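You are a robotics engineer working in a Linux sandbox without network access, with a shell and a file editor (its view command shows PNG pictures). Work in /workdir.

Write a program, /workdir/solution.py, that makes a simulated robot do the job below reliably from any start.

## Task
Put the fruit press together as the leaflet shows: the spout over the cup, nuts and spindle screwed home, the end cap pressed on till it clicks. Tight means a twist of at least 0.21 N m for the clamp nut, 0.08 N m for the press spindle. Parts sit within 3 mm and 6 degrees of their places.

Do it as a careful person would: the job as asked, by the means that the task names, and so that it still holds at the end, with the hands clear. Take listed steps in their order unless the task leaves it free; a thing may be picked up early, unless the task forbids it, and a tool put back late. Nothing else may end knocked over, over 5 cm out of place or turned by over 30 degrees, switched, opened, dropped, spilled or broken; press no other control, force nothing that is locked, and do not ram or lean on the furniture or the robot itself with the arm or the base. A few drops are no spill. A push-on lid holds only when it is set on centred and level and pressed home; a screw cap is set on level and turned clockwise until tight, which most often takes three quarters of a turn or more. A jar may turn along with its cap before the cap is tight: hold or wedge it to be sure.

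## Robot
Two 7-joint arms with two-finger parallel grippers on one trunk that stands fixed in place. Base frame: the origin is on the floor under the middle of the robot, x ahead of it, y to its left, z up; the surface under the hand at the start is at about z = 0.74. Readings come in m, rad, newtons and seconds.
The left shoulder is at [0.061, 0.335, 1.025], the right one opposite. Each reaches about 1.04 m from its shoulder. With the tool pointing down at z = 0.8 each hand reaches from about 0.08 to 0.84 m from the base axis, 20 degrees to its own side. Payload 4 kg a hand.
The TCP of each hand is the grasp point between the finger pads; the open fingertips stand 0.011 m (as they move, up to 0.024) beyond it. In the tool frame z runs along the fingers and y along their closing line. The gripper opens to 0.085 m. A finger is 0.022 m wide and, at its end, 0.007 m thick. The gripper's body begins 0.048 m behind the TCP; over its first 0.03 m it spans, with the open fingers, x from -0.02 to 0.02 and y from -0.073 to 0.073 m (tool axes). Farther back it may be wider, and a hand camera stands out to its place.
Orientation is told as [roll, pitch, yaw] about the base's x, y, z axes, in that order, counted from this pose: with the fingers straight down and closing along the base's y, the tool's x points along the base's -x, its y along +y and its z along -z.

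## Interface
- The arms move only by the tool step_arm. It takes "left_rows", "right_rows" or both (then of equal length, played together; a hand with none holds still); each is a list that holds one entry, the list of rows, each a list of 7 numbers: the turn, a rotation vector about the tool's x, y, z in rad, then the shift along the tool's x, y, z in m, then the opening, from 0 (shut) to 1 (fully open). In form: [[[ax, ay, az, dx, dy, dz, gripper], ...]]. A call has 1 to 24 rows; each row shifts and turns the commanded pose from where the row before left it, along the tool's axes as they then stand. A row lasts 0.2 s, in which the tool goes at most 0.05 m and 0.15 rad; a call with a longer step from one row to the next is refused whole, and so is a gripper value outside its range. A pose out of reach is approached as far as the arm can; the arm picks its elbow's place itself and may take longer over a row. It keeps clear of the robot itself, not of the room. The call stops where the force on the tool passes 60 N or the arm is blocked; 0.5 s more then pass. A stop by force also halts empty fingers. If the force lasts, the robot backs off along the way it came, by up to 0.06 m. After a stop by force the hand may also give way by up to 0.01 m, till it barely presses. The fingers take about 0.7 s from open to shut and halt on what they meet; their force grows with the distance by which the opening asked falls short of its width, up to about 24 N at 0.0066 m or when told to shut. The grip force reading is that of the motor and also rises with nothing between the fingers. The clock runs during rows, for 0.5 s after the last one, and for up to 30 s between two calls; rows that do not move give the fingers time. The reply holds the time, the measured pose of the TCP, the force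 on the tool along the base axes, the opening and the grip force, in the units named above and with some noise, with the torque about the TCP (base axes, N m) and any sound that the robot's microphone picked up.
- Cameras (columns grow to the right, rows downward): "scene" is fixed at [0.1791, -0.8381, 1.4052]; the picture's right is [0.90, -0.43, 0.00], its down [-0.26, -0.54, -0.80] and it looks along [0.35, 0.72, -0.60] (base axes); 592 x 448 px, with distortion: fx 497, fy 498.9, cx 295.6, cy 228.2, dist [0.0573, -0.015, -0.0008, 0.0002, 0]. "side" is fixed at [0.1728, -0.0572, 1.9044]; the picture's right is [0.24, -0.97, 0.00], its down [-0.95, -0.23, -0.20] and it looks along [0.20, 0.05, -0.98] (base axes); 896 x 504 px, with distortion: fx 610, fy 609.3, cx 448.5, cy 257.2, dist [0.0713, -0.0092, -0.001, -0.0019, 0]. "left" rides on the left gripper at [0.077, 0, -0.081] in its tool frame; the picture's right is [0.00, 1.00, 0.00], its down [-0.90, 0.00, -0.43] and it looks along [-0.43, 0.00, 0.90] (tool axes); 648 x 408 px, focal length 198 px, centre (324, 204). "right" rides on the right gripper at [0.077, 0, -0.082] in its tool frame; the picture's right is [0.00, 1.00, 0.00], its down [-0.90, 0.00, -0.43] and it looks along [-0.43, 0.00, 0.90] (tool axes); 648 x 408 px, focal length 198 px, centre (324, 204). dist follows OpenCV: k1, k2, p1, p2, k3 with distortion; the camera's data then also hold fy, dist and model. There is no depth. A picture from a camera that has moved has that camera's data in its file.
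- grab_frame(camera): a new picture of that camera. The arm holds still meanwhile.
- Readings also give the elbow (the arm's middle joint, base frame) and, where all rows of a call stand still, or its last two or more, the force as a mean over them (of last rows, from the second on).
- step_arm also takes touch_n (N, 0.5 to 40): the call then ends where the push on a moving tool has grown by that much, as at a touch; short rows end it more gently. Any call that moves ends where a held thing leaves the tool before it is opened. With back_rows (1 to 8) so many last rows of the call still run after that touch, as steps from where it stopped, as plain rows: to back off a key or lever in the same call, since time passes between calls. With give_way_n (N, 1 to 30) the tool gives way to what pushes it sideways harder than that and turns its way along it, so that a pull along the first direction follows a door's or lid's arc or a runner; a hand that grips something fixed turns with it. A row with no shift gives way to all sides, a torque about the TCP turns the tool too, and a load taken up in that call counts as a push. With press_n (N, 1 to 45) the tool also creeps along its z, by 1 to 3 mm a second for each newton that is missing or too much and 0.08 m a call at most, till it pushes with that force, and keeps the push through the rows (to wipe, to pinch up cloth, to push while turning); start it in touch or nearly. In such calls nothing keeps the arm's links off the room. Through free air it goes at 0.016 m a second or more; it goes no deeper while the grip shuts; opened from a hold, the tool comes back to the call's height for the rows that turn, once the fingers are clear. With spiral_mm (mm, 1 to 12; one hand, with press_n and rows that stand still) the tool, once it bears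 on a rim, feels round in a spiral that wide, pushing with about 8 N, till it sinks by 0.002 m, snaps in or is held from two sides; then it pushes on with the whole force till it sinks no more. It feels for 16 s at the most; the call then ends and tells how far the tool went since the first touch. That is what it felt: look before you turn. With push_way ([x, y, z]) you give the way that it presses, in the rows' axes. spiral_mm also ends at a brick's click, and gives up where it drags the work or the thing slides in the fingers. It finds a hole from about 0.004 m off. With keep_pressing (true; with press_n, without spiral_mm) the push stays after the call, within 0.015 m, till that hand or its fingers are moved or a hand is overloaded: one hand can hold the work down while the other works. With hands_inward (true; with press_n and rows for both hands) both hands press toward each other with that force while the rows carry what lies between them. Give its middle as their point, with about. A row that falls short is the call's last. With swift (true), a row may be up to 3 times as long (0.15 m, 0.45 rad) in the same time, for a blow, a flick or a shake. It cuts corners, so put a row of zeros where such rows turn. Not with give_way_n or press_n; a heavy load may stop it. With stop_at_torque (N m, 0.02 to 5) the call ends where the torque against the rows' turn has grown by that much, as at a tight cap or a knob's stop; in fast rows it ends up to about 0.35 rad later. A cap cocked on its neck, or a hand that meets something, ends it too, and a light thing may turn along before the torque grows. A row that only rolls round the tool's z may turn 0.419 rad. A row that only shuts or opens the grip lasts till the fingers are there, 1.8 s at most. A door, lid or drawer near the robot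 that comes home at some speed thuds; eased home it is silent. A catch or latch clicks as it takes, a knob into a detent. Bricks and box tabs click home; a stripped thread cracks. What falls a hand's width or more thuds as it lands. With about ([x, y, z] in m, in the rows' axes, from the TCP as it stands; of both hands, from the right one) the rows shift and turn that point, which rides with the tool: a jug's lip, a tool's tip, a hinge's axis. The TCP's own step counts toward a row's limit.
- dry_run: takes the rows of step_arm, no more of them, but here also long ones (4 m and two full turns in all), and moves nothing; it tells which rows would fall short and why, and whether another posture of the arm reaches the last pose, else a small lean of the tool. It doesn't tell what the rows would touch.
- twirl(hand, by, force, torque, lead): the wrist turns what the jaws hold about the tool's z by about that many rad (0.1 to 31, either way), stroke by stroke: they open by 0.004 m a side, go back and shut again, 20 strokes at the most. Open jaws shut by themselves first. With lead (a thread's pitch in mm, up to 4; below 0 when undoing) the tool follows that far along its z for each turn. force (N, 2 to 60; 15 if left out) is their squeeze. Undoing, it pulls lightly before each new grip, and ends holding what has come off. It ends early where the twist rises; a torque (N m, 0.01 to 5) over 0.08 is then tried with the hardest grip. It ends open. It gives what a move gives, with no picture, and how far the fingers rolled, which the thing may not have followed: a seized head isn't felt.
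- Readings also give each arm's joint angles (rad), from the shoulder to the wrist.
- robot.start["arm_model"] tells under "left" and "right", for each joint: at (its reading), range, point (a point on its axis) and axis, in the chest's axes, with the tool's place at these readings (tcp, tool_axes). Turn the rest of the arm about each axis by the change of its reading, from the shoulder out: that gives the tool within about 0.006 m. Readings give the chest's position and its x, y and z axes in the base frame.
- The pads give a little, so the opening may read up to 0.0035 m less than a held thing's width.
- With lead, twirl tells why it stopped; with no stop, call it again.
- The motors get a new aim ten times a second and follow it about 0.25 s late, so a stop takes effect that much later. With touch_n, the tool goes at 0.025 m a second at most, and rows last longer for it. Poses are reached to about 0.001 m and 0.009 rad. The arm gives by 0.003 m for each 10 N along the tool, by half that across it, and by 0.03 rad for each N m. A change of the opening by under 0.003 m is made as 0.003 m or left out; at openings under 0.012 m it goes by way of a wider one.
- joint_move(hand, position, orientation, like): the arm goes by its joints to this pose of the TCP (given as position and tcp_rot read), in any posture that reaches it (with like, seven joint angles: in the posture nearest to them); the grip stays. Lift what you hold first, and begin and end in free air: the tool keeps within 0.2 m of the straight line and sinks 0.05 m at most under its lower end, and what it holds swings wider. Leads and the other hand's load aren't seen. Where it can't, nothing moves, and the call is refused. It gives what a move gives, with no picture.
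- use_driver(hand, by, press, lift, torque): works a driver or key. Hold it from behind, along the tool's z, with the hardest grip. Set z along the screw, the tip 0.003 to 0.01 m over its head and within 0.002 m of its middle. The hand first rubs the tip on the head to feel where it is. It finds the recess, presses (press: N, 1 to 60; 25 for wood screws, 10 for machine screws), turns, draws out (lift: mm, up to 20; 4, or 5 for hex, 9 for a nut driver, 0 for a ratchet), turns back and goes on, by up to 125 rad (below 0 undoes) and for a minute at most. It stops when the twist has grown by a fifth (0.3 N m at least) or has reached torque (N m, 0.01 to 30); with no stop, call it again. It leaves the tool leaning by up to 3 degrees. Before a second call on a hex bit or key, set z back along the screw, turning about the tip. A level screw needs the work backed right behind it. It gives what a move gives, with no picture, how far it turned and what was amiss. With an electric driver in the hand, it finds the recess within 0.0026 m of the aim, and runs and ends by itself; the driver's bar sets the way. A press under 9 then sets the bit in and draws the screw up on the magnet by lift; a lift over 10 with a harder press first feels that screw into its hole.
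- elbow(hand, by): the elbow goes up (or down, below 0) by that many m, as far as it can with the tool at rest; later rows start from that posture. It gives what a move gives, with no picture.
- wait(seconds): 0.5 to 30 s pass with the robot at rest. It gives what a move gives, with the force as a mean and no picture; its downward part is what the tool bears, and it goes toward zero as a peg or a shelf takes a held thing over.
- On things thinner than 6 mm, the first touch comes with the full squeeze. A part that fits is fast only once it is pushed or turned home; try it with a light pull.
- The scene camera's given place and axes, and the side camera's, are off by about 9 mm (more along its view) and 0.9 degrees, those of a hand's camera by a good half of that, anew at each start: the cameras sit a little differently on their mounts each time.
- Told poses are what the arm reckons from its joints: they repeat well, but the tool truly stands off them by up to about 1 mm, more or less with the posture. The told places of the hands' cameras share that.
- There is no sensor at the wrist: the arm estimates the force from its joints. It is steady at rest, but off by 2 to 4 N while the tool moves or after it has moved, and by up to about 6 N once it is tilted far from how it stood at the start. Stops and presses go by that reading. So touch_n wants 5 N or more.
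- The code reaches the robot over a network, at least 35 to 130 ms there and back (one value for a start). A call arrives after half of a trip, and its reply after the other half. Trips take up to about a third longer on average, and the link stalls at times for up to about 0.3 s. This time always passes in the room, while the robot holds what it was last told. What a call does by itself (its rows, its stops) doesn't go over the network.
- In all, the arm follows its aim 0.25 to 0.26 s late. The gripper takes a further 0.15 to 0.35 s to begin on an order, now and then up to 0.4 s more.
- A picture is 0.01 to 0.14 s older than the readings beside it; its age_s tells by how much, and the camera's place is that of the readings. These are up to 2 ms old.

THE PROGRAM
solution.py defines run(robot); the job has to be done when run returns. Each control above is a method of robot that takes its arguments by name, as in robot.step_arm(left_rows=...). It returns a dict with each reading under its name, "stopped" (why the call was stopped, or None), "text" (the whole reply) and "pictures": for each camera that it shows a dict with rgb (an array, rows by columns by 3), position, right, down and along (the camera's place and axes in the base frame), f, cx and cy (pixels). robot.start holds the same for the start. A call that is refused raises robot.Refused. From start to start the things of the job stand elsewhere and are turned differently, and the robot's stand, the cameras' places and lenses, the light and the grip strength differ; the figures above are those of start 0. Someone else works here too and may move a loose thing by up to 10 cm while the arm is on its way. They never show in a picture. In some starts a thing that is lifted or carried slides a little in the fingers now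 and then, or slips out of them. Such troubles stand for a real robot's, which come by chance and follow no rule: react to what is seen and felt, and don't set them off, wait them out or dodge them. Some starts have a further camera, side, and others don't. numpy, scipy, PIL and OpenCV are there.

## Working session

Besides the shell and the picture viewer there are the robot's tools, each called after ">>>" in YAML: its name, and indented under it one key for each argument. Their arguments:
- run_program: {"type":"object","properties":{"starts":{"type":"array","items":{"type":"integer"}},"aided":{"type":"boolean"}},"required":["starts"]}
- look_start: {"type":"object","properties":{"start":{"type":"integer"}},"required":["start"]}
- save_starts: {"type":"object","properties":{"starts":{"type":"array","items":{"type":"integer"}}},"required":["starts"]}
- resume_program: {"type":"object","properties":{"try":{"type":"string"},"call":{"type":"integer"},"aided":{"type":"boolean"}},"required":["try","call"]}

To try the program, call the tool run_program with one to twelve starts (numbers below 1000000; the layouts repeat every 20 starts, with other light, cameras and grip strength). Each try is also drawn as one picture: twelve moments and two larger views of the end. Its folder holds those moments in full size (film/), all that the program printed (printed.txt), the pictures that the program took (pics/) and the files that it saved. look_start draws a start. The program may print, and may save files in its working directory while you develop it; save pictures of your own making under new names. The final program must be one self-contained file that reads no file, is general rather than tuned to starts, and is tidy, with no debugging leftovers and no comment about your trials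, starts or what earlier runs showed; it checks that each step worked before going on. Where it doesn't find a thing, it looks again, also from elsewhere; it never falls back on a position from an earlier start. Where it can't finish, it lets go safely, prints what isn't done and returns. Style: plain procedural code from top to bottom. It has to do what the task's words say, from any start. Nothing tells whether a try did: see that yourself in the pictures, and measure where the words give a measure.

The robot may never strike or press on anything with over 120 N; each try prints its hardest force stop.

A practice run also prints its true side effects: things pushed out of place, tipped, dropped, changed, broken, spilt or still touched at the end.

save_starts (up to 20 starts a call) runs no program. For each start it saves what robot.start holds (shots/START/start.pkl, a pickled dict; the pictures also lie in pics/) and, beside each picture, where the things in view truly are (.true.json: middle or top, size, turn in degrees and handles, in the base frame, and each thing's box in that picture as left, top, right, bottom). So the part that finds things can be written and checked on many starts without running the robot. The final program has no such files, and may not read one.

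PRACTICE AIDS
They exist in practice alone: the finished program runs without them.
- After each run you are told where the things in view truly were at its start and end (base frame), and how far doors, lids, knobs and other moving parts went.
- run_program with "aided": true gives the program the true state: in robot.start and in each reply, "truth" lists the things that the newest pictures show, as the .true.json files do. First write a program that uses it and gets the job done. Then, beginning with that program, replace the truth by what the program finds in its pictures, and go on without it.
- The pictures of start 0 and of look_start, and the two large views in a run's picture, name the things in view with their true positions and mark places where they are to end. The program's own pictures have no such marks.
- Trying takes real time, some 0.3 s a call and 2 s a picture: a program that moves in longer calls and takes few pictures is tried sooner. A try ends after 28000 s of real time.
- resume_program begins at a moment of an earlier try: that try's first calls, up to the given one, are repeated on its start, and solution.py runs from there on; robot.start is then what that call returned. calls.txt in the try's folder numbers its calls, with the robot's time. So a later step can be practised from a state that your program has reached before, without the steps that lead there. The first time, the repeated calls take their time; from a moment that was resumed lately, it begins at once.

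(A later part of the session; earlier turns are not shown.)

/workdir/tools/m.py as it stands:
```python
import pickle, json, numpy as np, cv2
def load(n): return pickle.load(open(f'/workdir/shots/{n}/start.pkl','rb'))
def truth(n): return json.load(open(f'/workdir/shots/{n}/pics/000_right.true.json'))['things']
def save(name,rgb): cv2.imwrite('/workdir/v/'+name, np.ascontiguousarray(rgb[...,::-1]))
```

View /workdir/v/a.png

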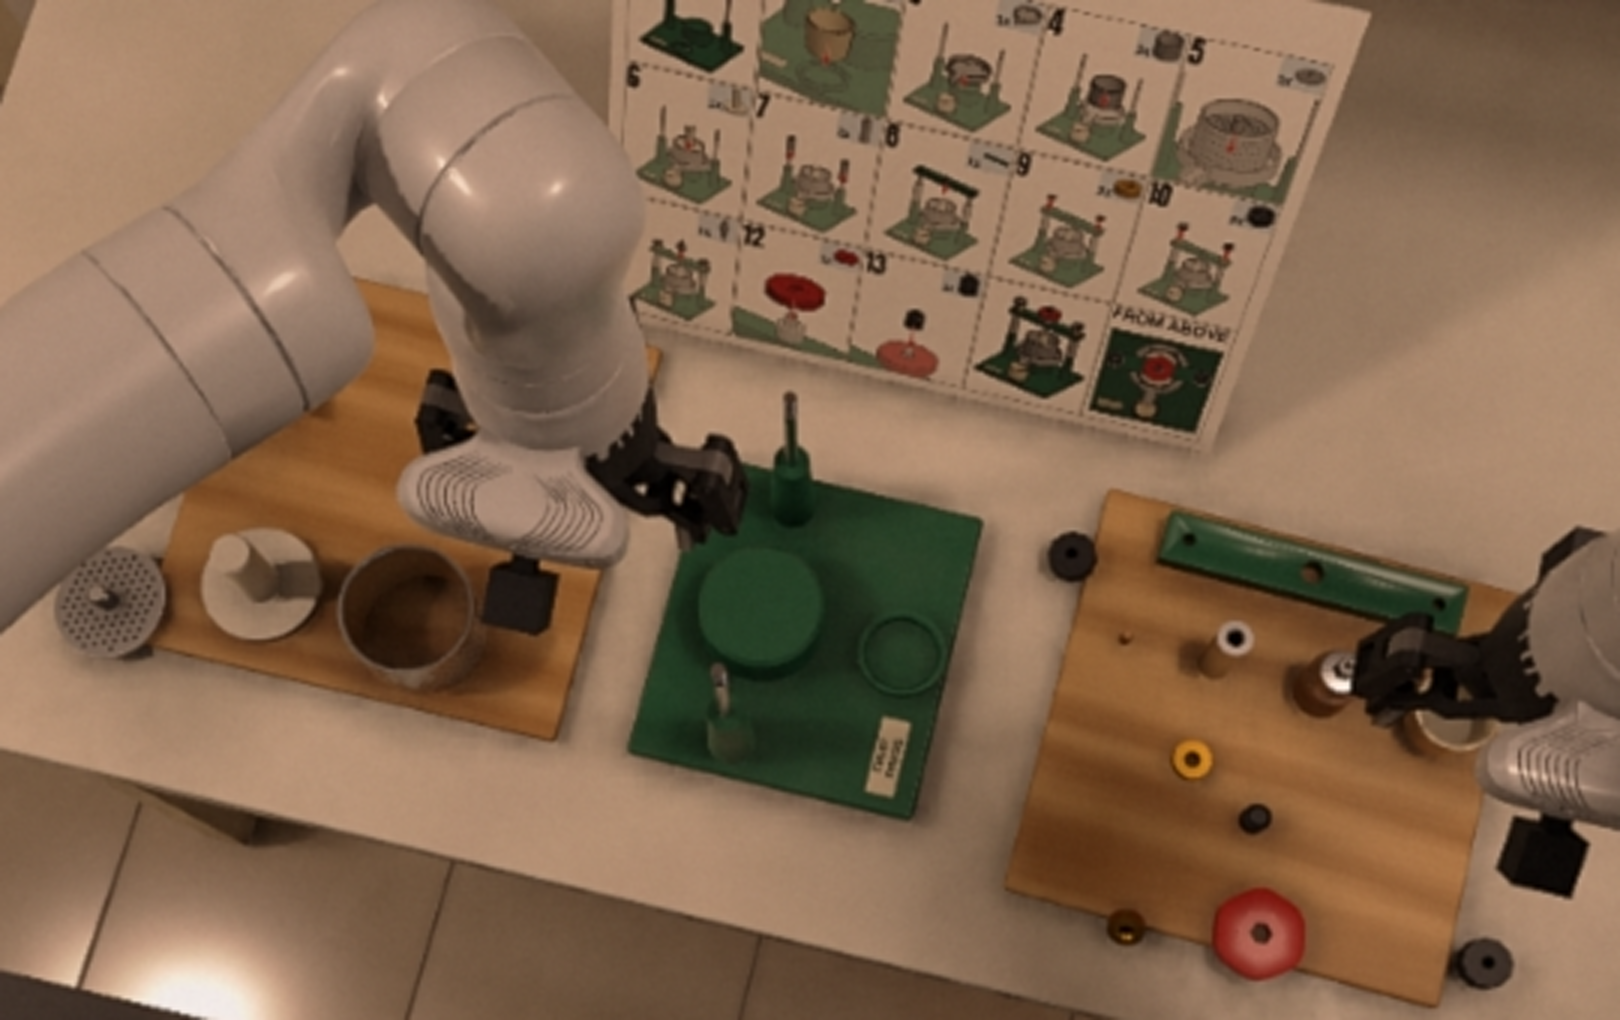

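View /workdir/v/b.png

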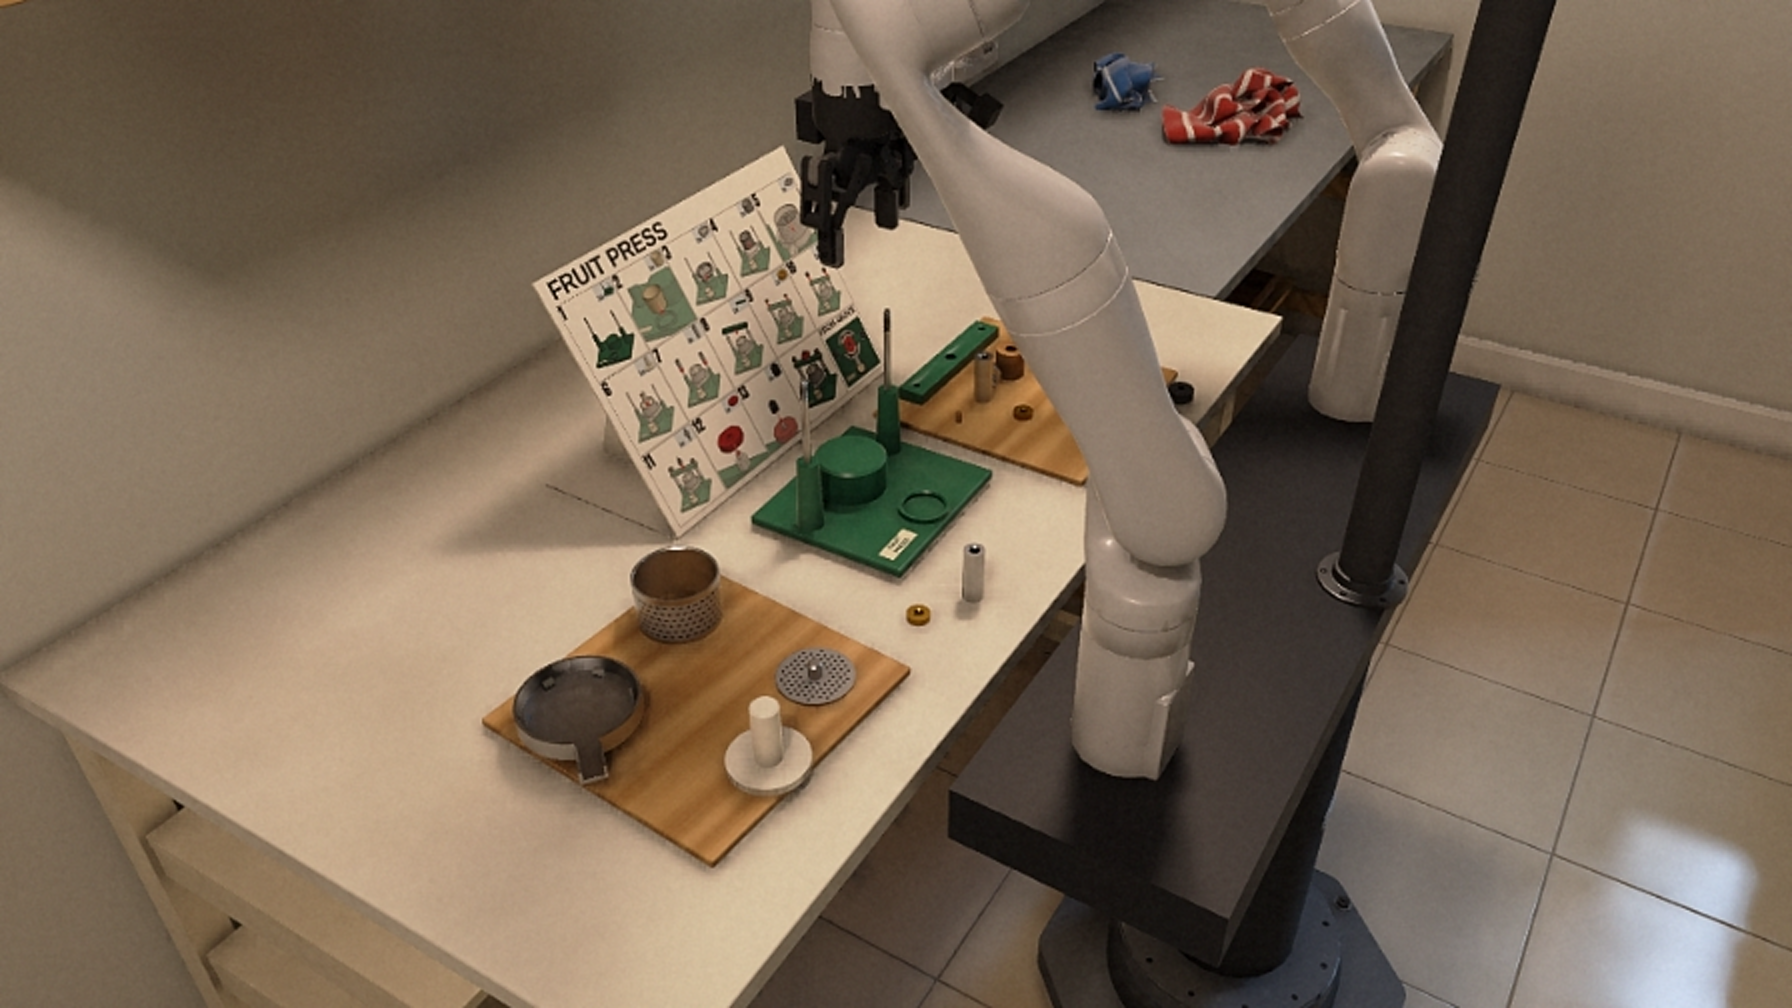

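```bash
cd /workdir; cat > tools/explore_lib.py <<'EOF'
import numpy as np, cv2, pickle, os, time
from scipy.spatial.transform import Rotation as Rot
R0 = np.diag([-1., 1., -1.])
def rpy2R(r): return Rot.from_euler('xyz', r).as_matrix() @ R0
def R2rpy(R): return Rot.from_matrix(R @ R0).as_euler('xyz')
def Rz(a): return Rot.from_euler('z', a).as_matrix()
def Ry(a): return Rot.from_euler('y', a).as_matrix()
def Rx(a): return Rot.from_euler('x', a).as_matrix()
def down(yaw): return Rz(yaw) @ R0
class S: pass
def init(robot):
    S.robot = robot; S.last = robot.start; S.grip = {'left':1.,'right':1.}; S.pics=[]
def pose(h): return np.array(S.last[h+'_position']), rpy2R(S.last[h+'_tcp_rot'])
def call(name, **k):
    r = getattr(S.robot, name)(**k)
    if 'left_position' in r: S.last = r
    return r
def rows_to(p0, Ra, p1, Rb, g, step=0.045, rstep=0.14):
    rv = Rot.from_matrix(Ra.T @ Rb).as_rotvec()
    n = int(max(1, np.ceil(np.linalg.norm(p1-p0)/step), np.ceil(np.linalg.norm(rv)/rstep)))
    rows=[]; R=Ra
    for i in range(n):
        rows.append([*(rv/n), *(R.T @ ((p1-p0)/n)), g])
        R = R @ Rot.from_rotvec(rv/n).as_matrix()
    return [[float(x) for x in r] for r in rows]
def move(h, p, R=None, g=None, step=0.045, **k):
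    p0, Ra = pose(h)
    if R is None: R = Ra
    if g is not None: S.grip[h]=g
    rows = rows_to(p0, Ra, np.array(p,float), R, S.grip[h], step)
    for i in range(0,len(rows),24):
        r = call('step_arm', **{h+'_rows':[rows[i:i+24]]}, **k)
        if r['stopped']: break
    p1,R1 = pose(h)
    print('move',h,np.round(p,4),'err mm',np.round((p1-p)*1e3,1),'rot',np.round(Rot.from_matrix(R1@R.T).as_rotvec(),4),'F',r[h+'_ft_force'],r['stopped'],'t',r['t'])
    return r
def snap(h, tag=''):
    r = call('grab_frame', camera=h)
    pic = r['pictures'][h]
    S.pics.append(dict(tag=tag, hand=h, pic=pic, pose=pose(h) if h in('left','right') else None, truth=r.get('truth'), width=S.last.get(h+'_gripper_width')))
    return r
def dump(): pickle.dump(S.pics, open('pics.pkl','wb'))
EOF
cat tools/explore_lib.py > solution.py; cat >> solution.py <<'EOF'
def run(robot):
    init(robot)
    print(os.getcwd(), [a for a in dir(robot) if not a.startswith('_')])
    T = robot.start['truth']; print(type(T), T)
    r = move('left', [0.40,0.35,1.10], down(0))
    print(r.keys(), list(r['pictures'].keys())); print(r['text'])
    r = snap('left'); print(r.keys()); print(r['text'])
    move('right', [0.50,-0.05,1.10], down(0)); snap('right')
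    Rl = Ry(-0.6)@down(0)
    for y,z,x in [(0.05,1.06,0.60),(-0.08,1.06,0.60),(0.0,1.0,0.62)]:
        move('right',[x,y,z],Rl); snap('right')
    dump()
EOF
```

```text
(no output)
```

>>> run_program:
  starts: [2]
  aided: true

```text
start 2: the program ran to its end; ended at 8 s after 10 calls; force stops 0; side effects: none; picture: runs/002_start2/film.png
truly, at the start (base frame, m): press base middle [0.443, 0.144, 0.837], turned -89.0 degrees; juice cup middle [0.438, -0.242, 0.768], turned 90.0 degrees; juice tray middle [0.473, 0.58, 0.764], turned -130.0 degrees; press basket middle [0.498, 0.413, 0.777], turned 113.0 degrees; strainer disc middle [0.334, 0.417, 0.76], turned 86.0 degrees; plunger middle [0.309, 0.525, 0.785], turned 7.0 degrees; yoke bar middle [0.51, -0.14, 0.758], turned -90.0 degrees; hand wheel middle [0.385, -0.366, 0.746], turned 174.0 degrees; spacer sleeve middle [0.272, 0.226, 0.77], turned -11.0 degrees; thick washer middle [0.301, 0.285, 0.744], turned 169.0 degrees; spacer sleeve middle [0.438, -0.095, 0.78], turned 90.0 degrees; thick washer middle [0.378, -0.086, 0.754], turned 81.0 degrees; press spindle middle [0.454, -0.135, 0.764], turned -49.0 degrees; end cap middle [0.399, -0.189, 0.759], turned 35.0 degrees; clamp nut middle [0.283, -0.167, 0.759], turned 170.0 degrees; clamp nut middle [0.235, -0.229, 0.749], turned 14.0 degrees
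truly, at the end (base frame, m): press base middle [0.443, 0.144, 0.837], turned -89.0 degrees; juice cup middle [0.438, -0.242, 0.768], turned 90.0 degrees; juice tray middle [0.473, 0.58, 0.764], turned -130.0 degrees; press basket middle [0.498, 0.413, 0.777], turned 113.0 degrees; strainer disc middle [0.334, 0.417, 0.76], turned 86.0 degrees; plunger middle [0.309, 0.525, 0.785], turned 7.0 degrees; yoke bar middle [0.51, -0.14, 0.758], turned -90.0 degrees; hand wheel middle [0.385, -0.366, 0.746], turned 174.0 degrees; spacer sleeve middle [0.272, 0.226, 0.77], turned -11.0 degrees; thick washer middle [0.301, 0.285, 0.744], turned 169.0 degrees; spacer sleeve middle [0.438, -0.095, 0.78], turned 90.0 degrees; thick washer middle [0.378, -0.086, 0.754], turned 81.0 degrees; press spindle middle [0.454, -0.135, 0.764], turned -49.0 degrees; end cap middle [0.399, -0.189, 0.759], turned 35.0 degrees; clamp nut middle [0.283, -0.167, 0.759], turned 170.0 degrees; clamp nut middle [0.235, -0.229, 0.749], turned 14.0 degrees
.086, 0.754], 'size': [0.024, 0.024, 0.008], 'yaw': 81.0, 'tilt': 0, 'foot_top_z': [0.75, 0.758]}, {'name': 'press spindle', 'centre': [0.454, -0.135, 0.764], 'size': [0.028, 0.028, 0.073], 'yaw': -49.0, 'tilt': 90, 'foot_top_z': [0.75, 0.778]}, {'name': 'end cap', 'centre': [0.399, -0.189, 0.759], 'size': [0.018, 0.018, 0.018], 'yaw': 35.0, 'tilt': 0, 'foot_top_z': [0.75, 0.768]}, {'name': 'clamp nut', 'centre': [0.283, -0.167, 0.759], 'size': [0.032, 0.032, 0.019], 'yaw': 170.0, 'tilt': 0, 'foot_top_z': [0.75, 0.769]}, {'name': 'clamp nut', 'centre': [0.235, -0.229, 0.749], 'size': [0.032, 0.032, 0.019], 'yaw': 14.0, 'tilt': 0, 'foot_top_z': [0.74, 0.759]}]
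move left [0.4  0.35 1.1 ] err mm [-0.7 -0.1  0.3] rot [-0.005 -0.002 -0.002] F [-1.2, -0.1, 0.0] None t 1.4
dict_keys(['stopped', 'text', 't', 'left_position', 'left_tcp_rot', 'left_ft_force', 'left_torque', 'left_gripper_width', 'left_gripper_force', 'left_joint angles', 'left_elbow', 'right_position', 'right_tcp_rot', 'right_ft_force', 'right_torque', 'right_gripper_width', 'right_gripper_force', 'right_joint angles', 'right_elbow', "left joints allow a turn about the tool's z of", 'chest position', 'chest axes', 'truth', 'pictures']) []
t: 1.4
left_position: [0.3993, 0.3499, 1.1003]
left_tcp_rot: [-0.005, -0.002, -0.002]
left_ft_force: [-1.2, -0.1, 0.0]
left_torque: [0.3, -0.35, -0.11]
left_gripper_width: 0.085
left_gripper_force: 0.0
left_joint angles: [-1.141, 0.515, -1.688, 1.592, 0.508, 1.606, 2.602]
left_elbow: [0.1321, 0.5177, 1.3939]
right_position: [0.5334, -0.1043, 1.0029]
right_tcp_rot: [0.0, 0.0, 0.0]
right_ft_force: [1.2, -1.1, -1.5]
right_torque: [0.17, 0.14, -0.09]
right_gripper_width: 0.085
right_gripper_force: 0.0
right_joint angles: [0.119, 0.62, -0.602, 1.241, 0.342, 1.382, 2.443]
right_elbow: [0.3001, -0.3078, 1.3691]
left joints allow a turn about the tool's z of: [0.873, -6.109]
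chest position: [0.0, 0.0, 1.0248]
chest axes: [[1.0, 0.0, 0.0], [0.0, 1.0, 0.0], [0.0, 0.0, 1.0]]
dict_keys(['stopped', 'text', 'taken', 'truth', 'pictures'])
taken
move right [ 0.5  -0.05  1.1 ] err mm [0.2 0.  1. ] rot [ 0.    -0.002  0.   ] F [-2.5, -1.2, -2.6] None t 2.7
move right [0.6  0.05 1.06] err mm [-0.4  0.3 -0.9] rot [ 0.     0.003 -0.005] F [-1.4, -0.1, -0.5] None t 4.4
move right [ 0.6  -0.08  1.06] err mm [ 0.3 -0.1  0.4] rot [0.0017 0.     0.0061] F [1.5, 2.1, 0.9] None t 5.7
move right [0.62 0.   1.  ] err mm [ 0.5 -0.6  0.3] rot [ 0.     0.    -0.005] F [-1.6, 2.0, -0.5] None t 7.7
```

```bash
cd /workdir; ls -R runs/002_start2; head -c 600 runs/002_start2/printed.txt; echo; cat runs/002_start2/calls.txt; python3 -c "
import sys; sys.path.insert(0,'tools')
from m import *
P=pickle.load(open('runs/002_start2/pics.pkl','rb'))
ims=[p['pic']['rgb'] for p in P]
save('a.png',np.vstack([np.hstack(ims[0:2]),np.hstack(ims[2:4])]))
save('b.png',cv2.resize(ims[4],None,fx=2.5,fy=2.5,interpolation=cv2.INTER_CUBIC))
"
```

```text
runs/002_start2:
calls.txt
film
film.png
pics
pics.pkl
printed.txt
solution.py

runs/002_start2/film:
00_0s.png
01_0s.png
02_0s.png
03_6s.png
04_6s.png
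05_6s.png
06_6s.png
07_6s.png
08_6s.png
09_8s.png
10_8s.png
11_8s.png

runs/002_start2/pics:
000_left.json
000_left.png
000_right.json
000_right.png
000_scene.json
000_scene.png
000_side.json
000_side.png
002_left.json
002_left.png
004_right.json
004_right.png
006_right.json
006_right.png
009_right.json
009_right.png
011_right.json
011_right.png
/workdir/runs/002_start2 ['Refused', 'start']
<class 'list'> [{'name': 'press base', 'centre': [0.443, 0.144, 0.837], 'size': [0.21, 0.19, 0.195], 'yaw': -89.0, 'tilt': 0, 'foot_top_z': [0.74, 0.935]}, {'name': 'juice cup', 'centre': [0.438, -0.242, 0.768], 'size': [0.052, 0.051, 0.036], 'yaw': 90.0, 'tilt': 0, 'foot_top_z': [0.75, 0.786]}, {'name': 'juice tray', 'centre': [0.473, 0.58, 0.764], 'size': [0.112, 0.14, 0.028], 'yaw': -130.0, 'tilt': 0, 'foot_top_z': [0.75, 0.778]}, {'name': 'press basket', 'centre': [0.498, 0.413, 0.777], 'size': [0.084, 0.084, 0.055], 'yaw': 113.0, 'tilt': 0, 'f
1 1.4 s step_arm
2 1.5 s grab_frame
3 2.7 s step_arm
4 2.8 s grab_frame
5 4.4 s step_arm
6 4.5 s grab_frame
7 5.7 s step_arm
8 5.7 s grab_frame
9 7.7 s step_arm
10 7.8 s grab_frame
```

View /workdir/v/a.png

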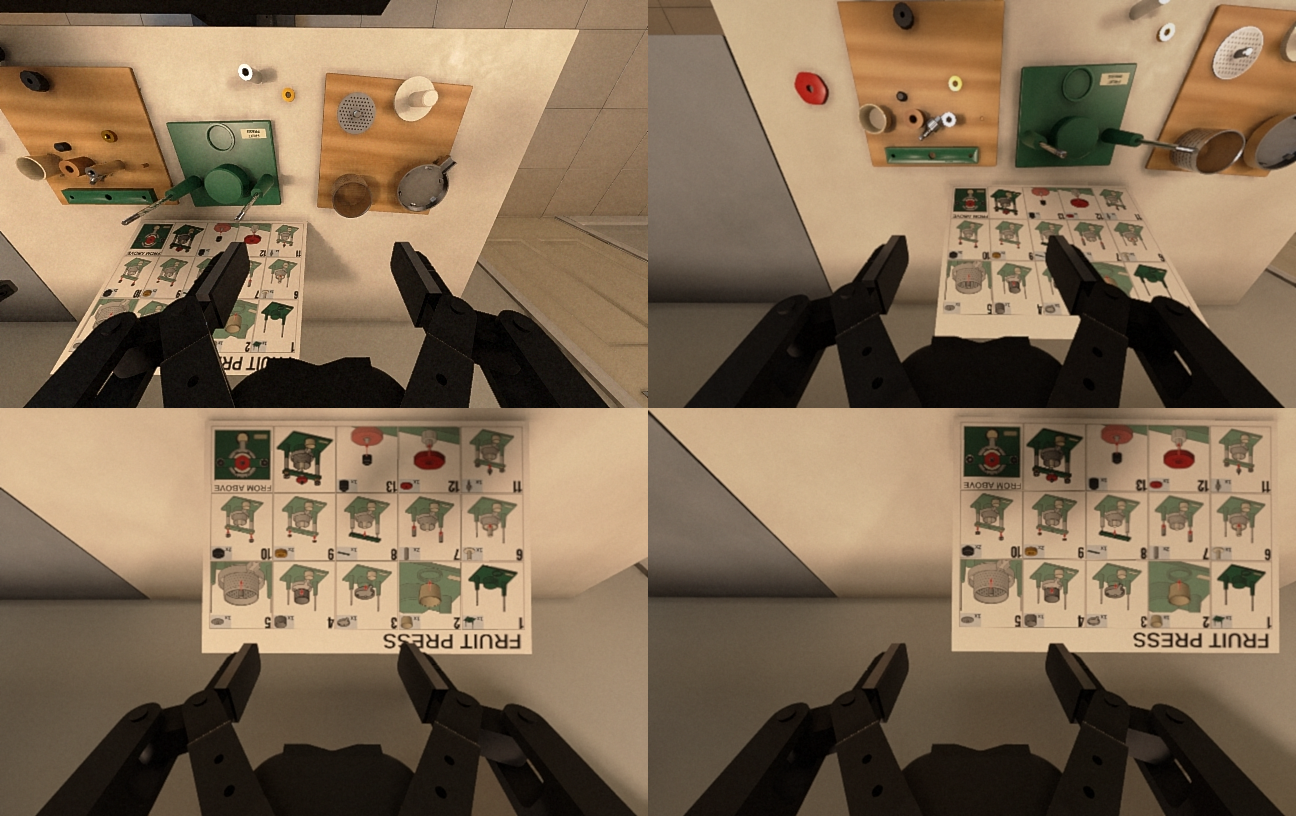

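```bash
cd /workdir; python3 -c "
import sys; sys.path.insert(0,'tools')
from m import *
P=pickle.load(open('runs/002_start2/pics.pkl','rb'))
ims=[p['pic']['rgb'] for p in P]
save('b.png',cv2.resize(ims[4][0:260,220:648][::-1,::-1],None,fx=3.6,fy=3.6,interpolation=cv2.INTER_CUBIC))
for p in P: print(p['pic']['position'],p['pic']['along'])
"
```

```text
[0.323  0.3501 1.1824] [ 0.4324 -0.0029 -0.9017]
[ 0.4227 -0.0506  1.1821] [ 4.318e-01  6.000e-04 -9.020e-01]
[0.4904 0.0502 1.083 ] [ 0.8635 -0.0036 -0.5042]
[ 0.4913 -0.0824  1.0839] [ 0.8656  0.0038 -0.5008]
[ 5.1120e-01 -1.0000e-03  1.0238e+00] [ 0.8649 -0.0051 -0.502 ]
```

View /workdir/v/b.png

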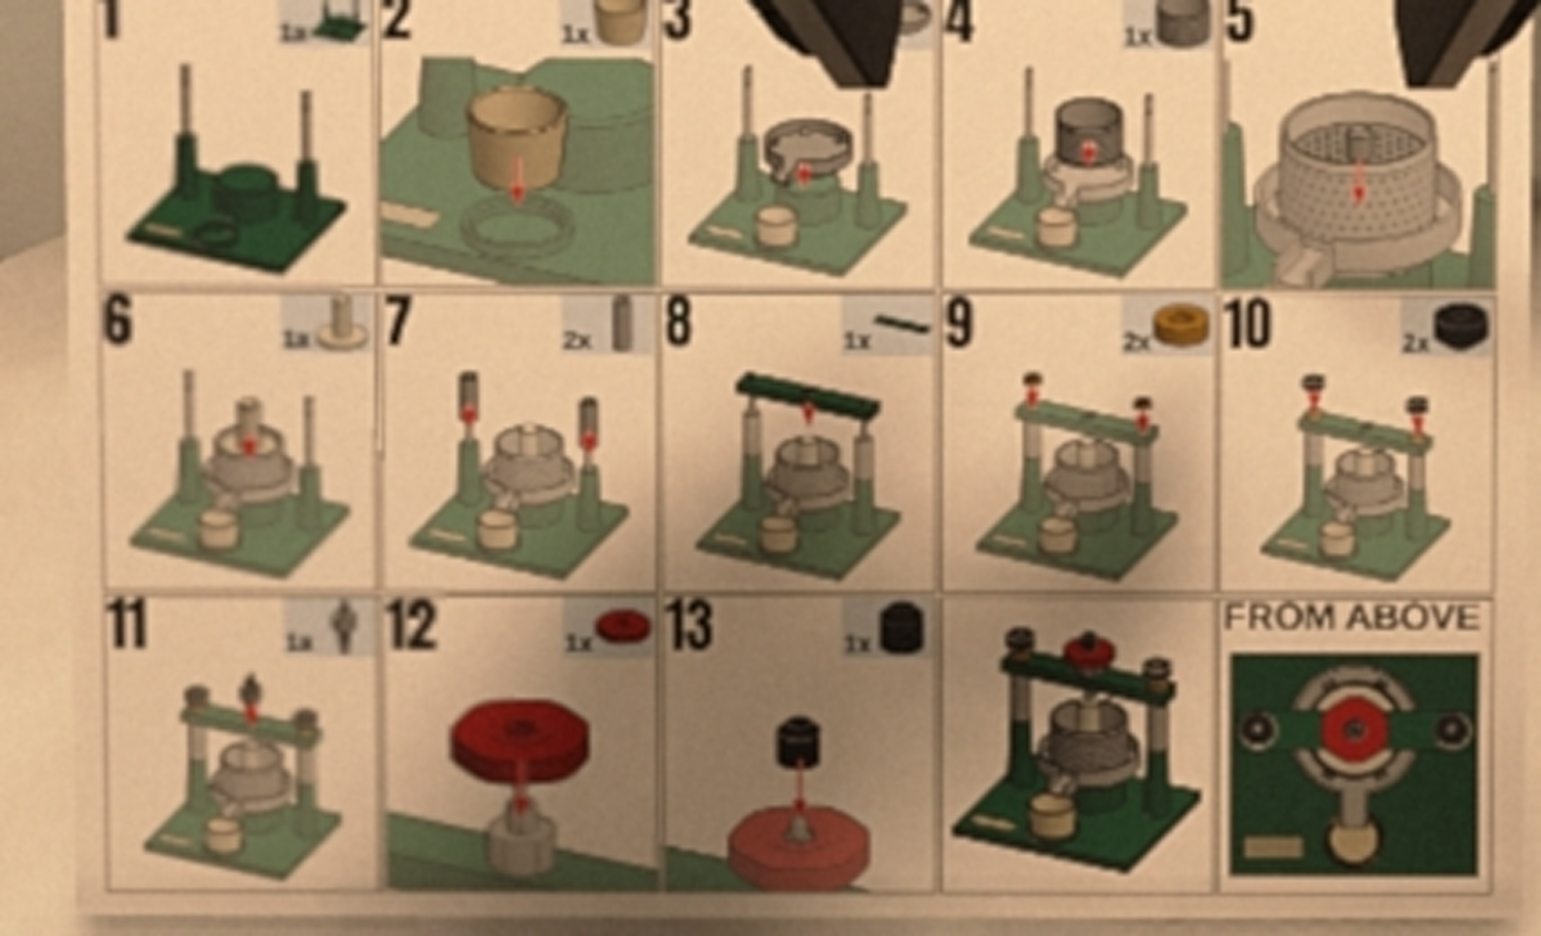

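```bash
cd /workdir; cat >> tools/explore_lib.py <<'EOF'
CAM = np.array([0.077,0,-0.0815])
def look_pose(target, yaw, pitch, dist, off=0.0):
    """pitch: fingers lean forward; off: angle of the target above the picture's middle."""
    R = Rz(yaw)@Ry(-pitch)@R0
    a = np.radians(25.4)-off
    d = R@np.array([-np.sin(a),0,np.cos(a)])
    cam = np.array(target)-dist*d
    return cam - R@CAM, R
def things(r,name): return [t for t in r['truth'] if t['name']==name]
EOF
cat tools/explore_lib.py > solution.py; cat >> solution.py <<'EOF'
def run(robot):
    init(robot)
    T = robot.start['truth']
    move('left', [0.40,0.45,1.10], down(0))
    for t in T:
        c = np.array(t['centre'])
        if t['name']=='press base': continue
        h = 'left' if c[1]>0.1 else 'right'
        for yaw,pitch,dist,off in [(0,0,0.17,0.45),(0,0.75,0.11,0.55)]:
            if h=='left': yaw+=0.5
            else: yaw-=0.5
            p,R = look_pose(c,yaw,pitch,dist,off)
            if p[2]<0.845: p[2]=0.845
            q,_=pose(h); move(h,[q[0],q[1],0.95]); move(h,[p[0],p[1],0.95],R); move(h,p,R); snap(h,t['name'])
        q,_=pose(h); move(h,[q[0],q[1],1.0],down(0))
    dump()
EOF
cat > tools/sheet.py <<'EOF'
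import sys; sys.path.insert(0,'/workdir/tools')
from m import *
def proj(pic,X):
    d=np.array(X)-pic['position']; z=d@pic['along']
    return np.stack([pic['cx']+pic['f']*(d@pic['right'])/z, pic['cy']+pic['f']*(d@pic['down'])/z],-1)
def crop(rgb,uv,half,size,gamma=0.7):
    M=np.array([[size/(2*half),0,0],[0,size/(2*half),0]],float); M[:,2]=size/2-np.array(uv)*size/(2*half)
    im=cv2.warpAffine(rgb,M,(size,size),flags=cv2.INTER_CUBIC)
    return (255*(im/255.)**gamma).astype(np.uint8)
def grid(ims,n):
    while len(ims)%n: ims.append(np.zeros_like(ims[0]))
    return np.vstack([np.hstack(ims[i:i+n]) for i in range(0,len(ims),n)])
EOF
```

```text
(no output)
```

>>> run_program:
  starts: [2]
  aided: true

```text
start 2: the program ran to its end; ended at 181 s after 136 calls; force stops 0; side effects: none; picture: runs/003_start2/film.png
truly, at the start (base frame, m): press base middle [0.443, 0.144, 0.837], turned -89.0 degrees; juice cup middle [0.438, -0.242, 0.768], turned 90.0 degrees; juice tray middle [0.473, 0.58, 0.764], turned -130.0 degrees; press basket middle [0.498, 0.413, 0.777], turned 113.0 degrees; strainer disc middle [0.334, 0.417, 0.76], turned 86.0 degrees; plunger middle [0.309, 0.525, 0.785], turned 7.0 degrees; yoke bar middle [0.51, -0.14, 0.758], turned -90.0 degrees; hand wheel middle [0.385, -0.366, 0.746], turned 174.0 degrees; spacer sleeve middle [0.272, 0.226, 0.77], turned -11.0 degrees; thick washer middle [0.301, 0.285, 0.744], turned 169.0 degrees; spacer sleeve middle [0.438, -0.095, 0.78], turned 90.0 degrees; thick washer middle [0.378, -0.086, 0.754], turned 81.0 degrees; press spindle middle [0.454, -0.135, 0.764], turned -49.0 degrees; end cap middle [0.399, -0.189, 0.759], turned 35.0 degrees; clamp nut middle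 [0.283, -0.167, 0.759], turned 170.0 degrees; clamp nut middle [0.235, -0.229, 0.749], turned 14.0 degrees
truly, at the end (base frame, m): press base middle [0.443, 0.144, 0.837], turned -89.0 degrees; juice cup middle [0.438, -0.242, 0.768], turned 90.0 degrees; juice tray middle [0.473, 0.58, 0.764], turned -130.0 degrees; press basket middle [0.498, 0.413, 0.777], turned 113.0 degrees; strainer disc middle [0.334, 0.417, 0.76], turned 86.0 degrees; plunger middle [0.309, 0.525, 0.785], turned 7.0 degrees; yoke bar middle [0.51, -0.14, 0.758], turned -90.0 degrees; hand wheel middle [0.385, -0.366, 0.746], turned 174.0 degrees; spacer sleeve middle [0.272, 0.226, 0.77], turned -11.0 degrees; thick washer middle [0.301, 0.285, 0.744], turned 169.0 degrees; spacer sleeve middle [0.438, -0.095, 0.78], turned 90.0 degrees; thick washer middle [0.378, -0.086, 0.754], turned 81.0 degrees; press spindle middle [0.454, -0.135, 0.764], turned -49.0 degrees; end cap middle [0.399, -0.189, 0.759], turned 35.0 degrees; clamp nut middle [0.283, -0.167, 0.759], turned 170.0 degrees; clamp nut middle [0.235, -0.229, 0.749], turned 14.0 degrees
[-0.2 -0.5 -0.5] rot [0. 0. 0.] F [1.7, 0.6, 1.5] None t 149.7
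move right [ 0.4676 -0.2265  0.95  ] err mm [ 0.3  0.3 -0.3] rot [-0.0037 -0.0026  0.004 ] F [-0.4, 2.0, -0.2] None t 151.2
move right [ 0.4676 -0.2265  0.8475] err mm [-1.4  0.8  0.1] rot [ 0.0045 -0.0002 -0.003 ] F [1.4, -0.2, 0.9] None t 152.5
move right [ 0.4662 -0.2257  0.95  ] err mm [ 1.  -0.9  0.2] rot [ 0.0014  0.0026 -0.    ] F [0.4, 2.1, 1.2] None t 153.8
move right [ 0.4393 -0.211   0.95  ] err mm [ 0.2  0.7 -0.8] rot [-0.0019  0.001   0.004 ] F [1.5, 1.5, -0.3] None t 155.7
move right [ 0.4393 -0.211   0.845 ] err mm [-0.5 -0.3  0.4] rot [-0.0029 -0.0007  0.001 ] F [-0.1, 0.7, 2.4] None t 156.9
move right [ 0.4388 -0.2113  1.    ] err mm [-0.1 -0.3  0. ] rot [ 0.007 -0.002 -0.003] F [0.6, -0.2, -0.3] None t 159.3
move right [ 0.4387 -0.2116  0.95  ] err mm [ 0.6 -0.5  0. ] rot [-0.004  0.002 -0.003] F [-0.1, 0.3, 2.8] None t 160.4
move right [ 0.3516 -0.2045  0.95  ] err mm [-0.5 -0.8 -0.5] rot [ 0.0008 -0.0027 -0.001 ] F [2.6, 1.1, 0.6] None t 161.9
move right [ 0.3516 -0.2045  0.8475] err mm [-0.4  1.   0.8] rot [-0.0017  0.0032  0.001 ] F [1.7, -0.7, 0.9] None t 163.3
move right [ 0.3512 -0.2035  0.95  ] err mm [ 0.4 -1.  -0.3] rot [-0.0001 -0.0022 -0.    ] F [1.2, 1.0, 1.9] None t 164.6
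move right [ 0.3233 -0.189   0.95  ] err mm [0.2 0.5 0.8] rot [ 0.0024  0.0044 -0.003 ] F [-1.7, 1.4, 0.8] None t 166.4
move right [ 0.3233 -0.189   0.845 ] err mm [-0.6 -0.6 -0.3] rot [ 0.0003 -0.0025  0.0034] F [-0.4, 0.8, 0.8] None t 167.7
move right [ 0.3227 -0.1896  1.    ] err mm [0.6 0.6 0.1] rot [ 0.003 -0.002  0.   ] F [1.9, 0.6, -1.8] None t 170.1
move right [ 0.3233 -0.189   0.95  ] err mm [-0.1  0.3 -0.8] rot [-0.003  0.    -0.   ] F [0.0, 0.0, 0.9] None t 171.2
move right [ 0.3036 -0.2665  0.95  ] err mm [-0.8 -0.6  0.3] rot [ 0.0018 -0.001  -0.003 ] F [2.5, 0.5, 3.3] None t 172.6
move right [ 0.3036 -0.2665  0.845 ] err mm [-0.2 -0.2  0.6] rot [-0.0025  0.0059 -0.001 ] F [2.5, 0.6, 2.6] None t 174.0
move right [ 0.3034 -0.2667  0.95  ] err mm [-0.1 -0.5  0.1] rot [ 0.0007 -0.0049 -0.    ] F [-1.1, -0.5, -0.9] None t 175.2
move right [ 0.2753 -0.251   0.95  ] err mm [ 0.9  0.2 -0.6] rot [-0.0037  0.0009  0.0046] F [-1.7, -0.1, 0.5] None t 177.6
move right [ 0.2753 -0.251   0.845 ] err mm [ 0.4  1.2 98.5] rot [-0.0073  0.005   0.0068] F [-1.5, 2.0, 1.7] None t 178.9
move right [ 0.2757 -0.2498  1.    ] err mm [ 0.2 -0.6 -0.1] rot [ 0.005  0.002 -0.001] F [1.0, 0.4, 0.3] None t 181.1
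```

```bash
cd /workdir; cat > /tmp/s.py <<'EOF'
import sys; sys.path.insert(0,'/workdir/tools')
from sheet import *
P=pickle.load(open('runs/003_start2/pics.pkl','rb'))
T=[t for t in truth(2) if t['name']!='press base']
ims=[]
for i,p in enumerate(P):
    t=T[i//2]; pic=p['pic']; uv=proj(pic,t['centre']); z=(np.array(t['centre'])-pic['position'])@pic['along']
    half=max(t['size'])*0.8*198/z+12
    ims.append(crop(pic['rgb'],uv,half,400))
save('a.png',grid(ims[:12],4)); save('b.png',grid(ims[12:16]+ims[18:],4))
EOF
python3 /tmp/s.py
```

```text
(no output)
```

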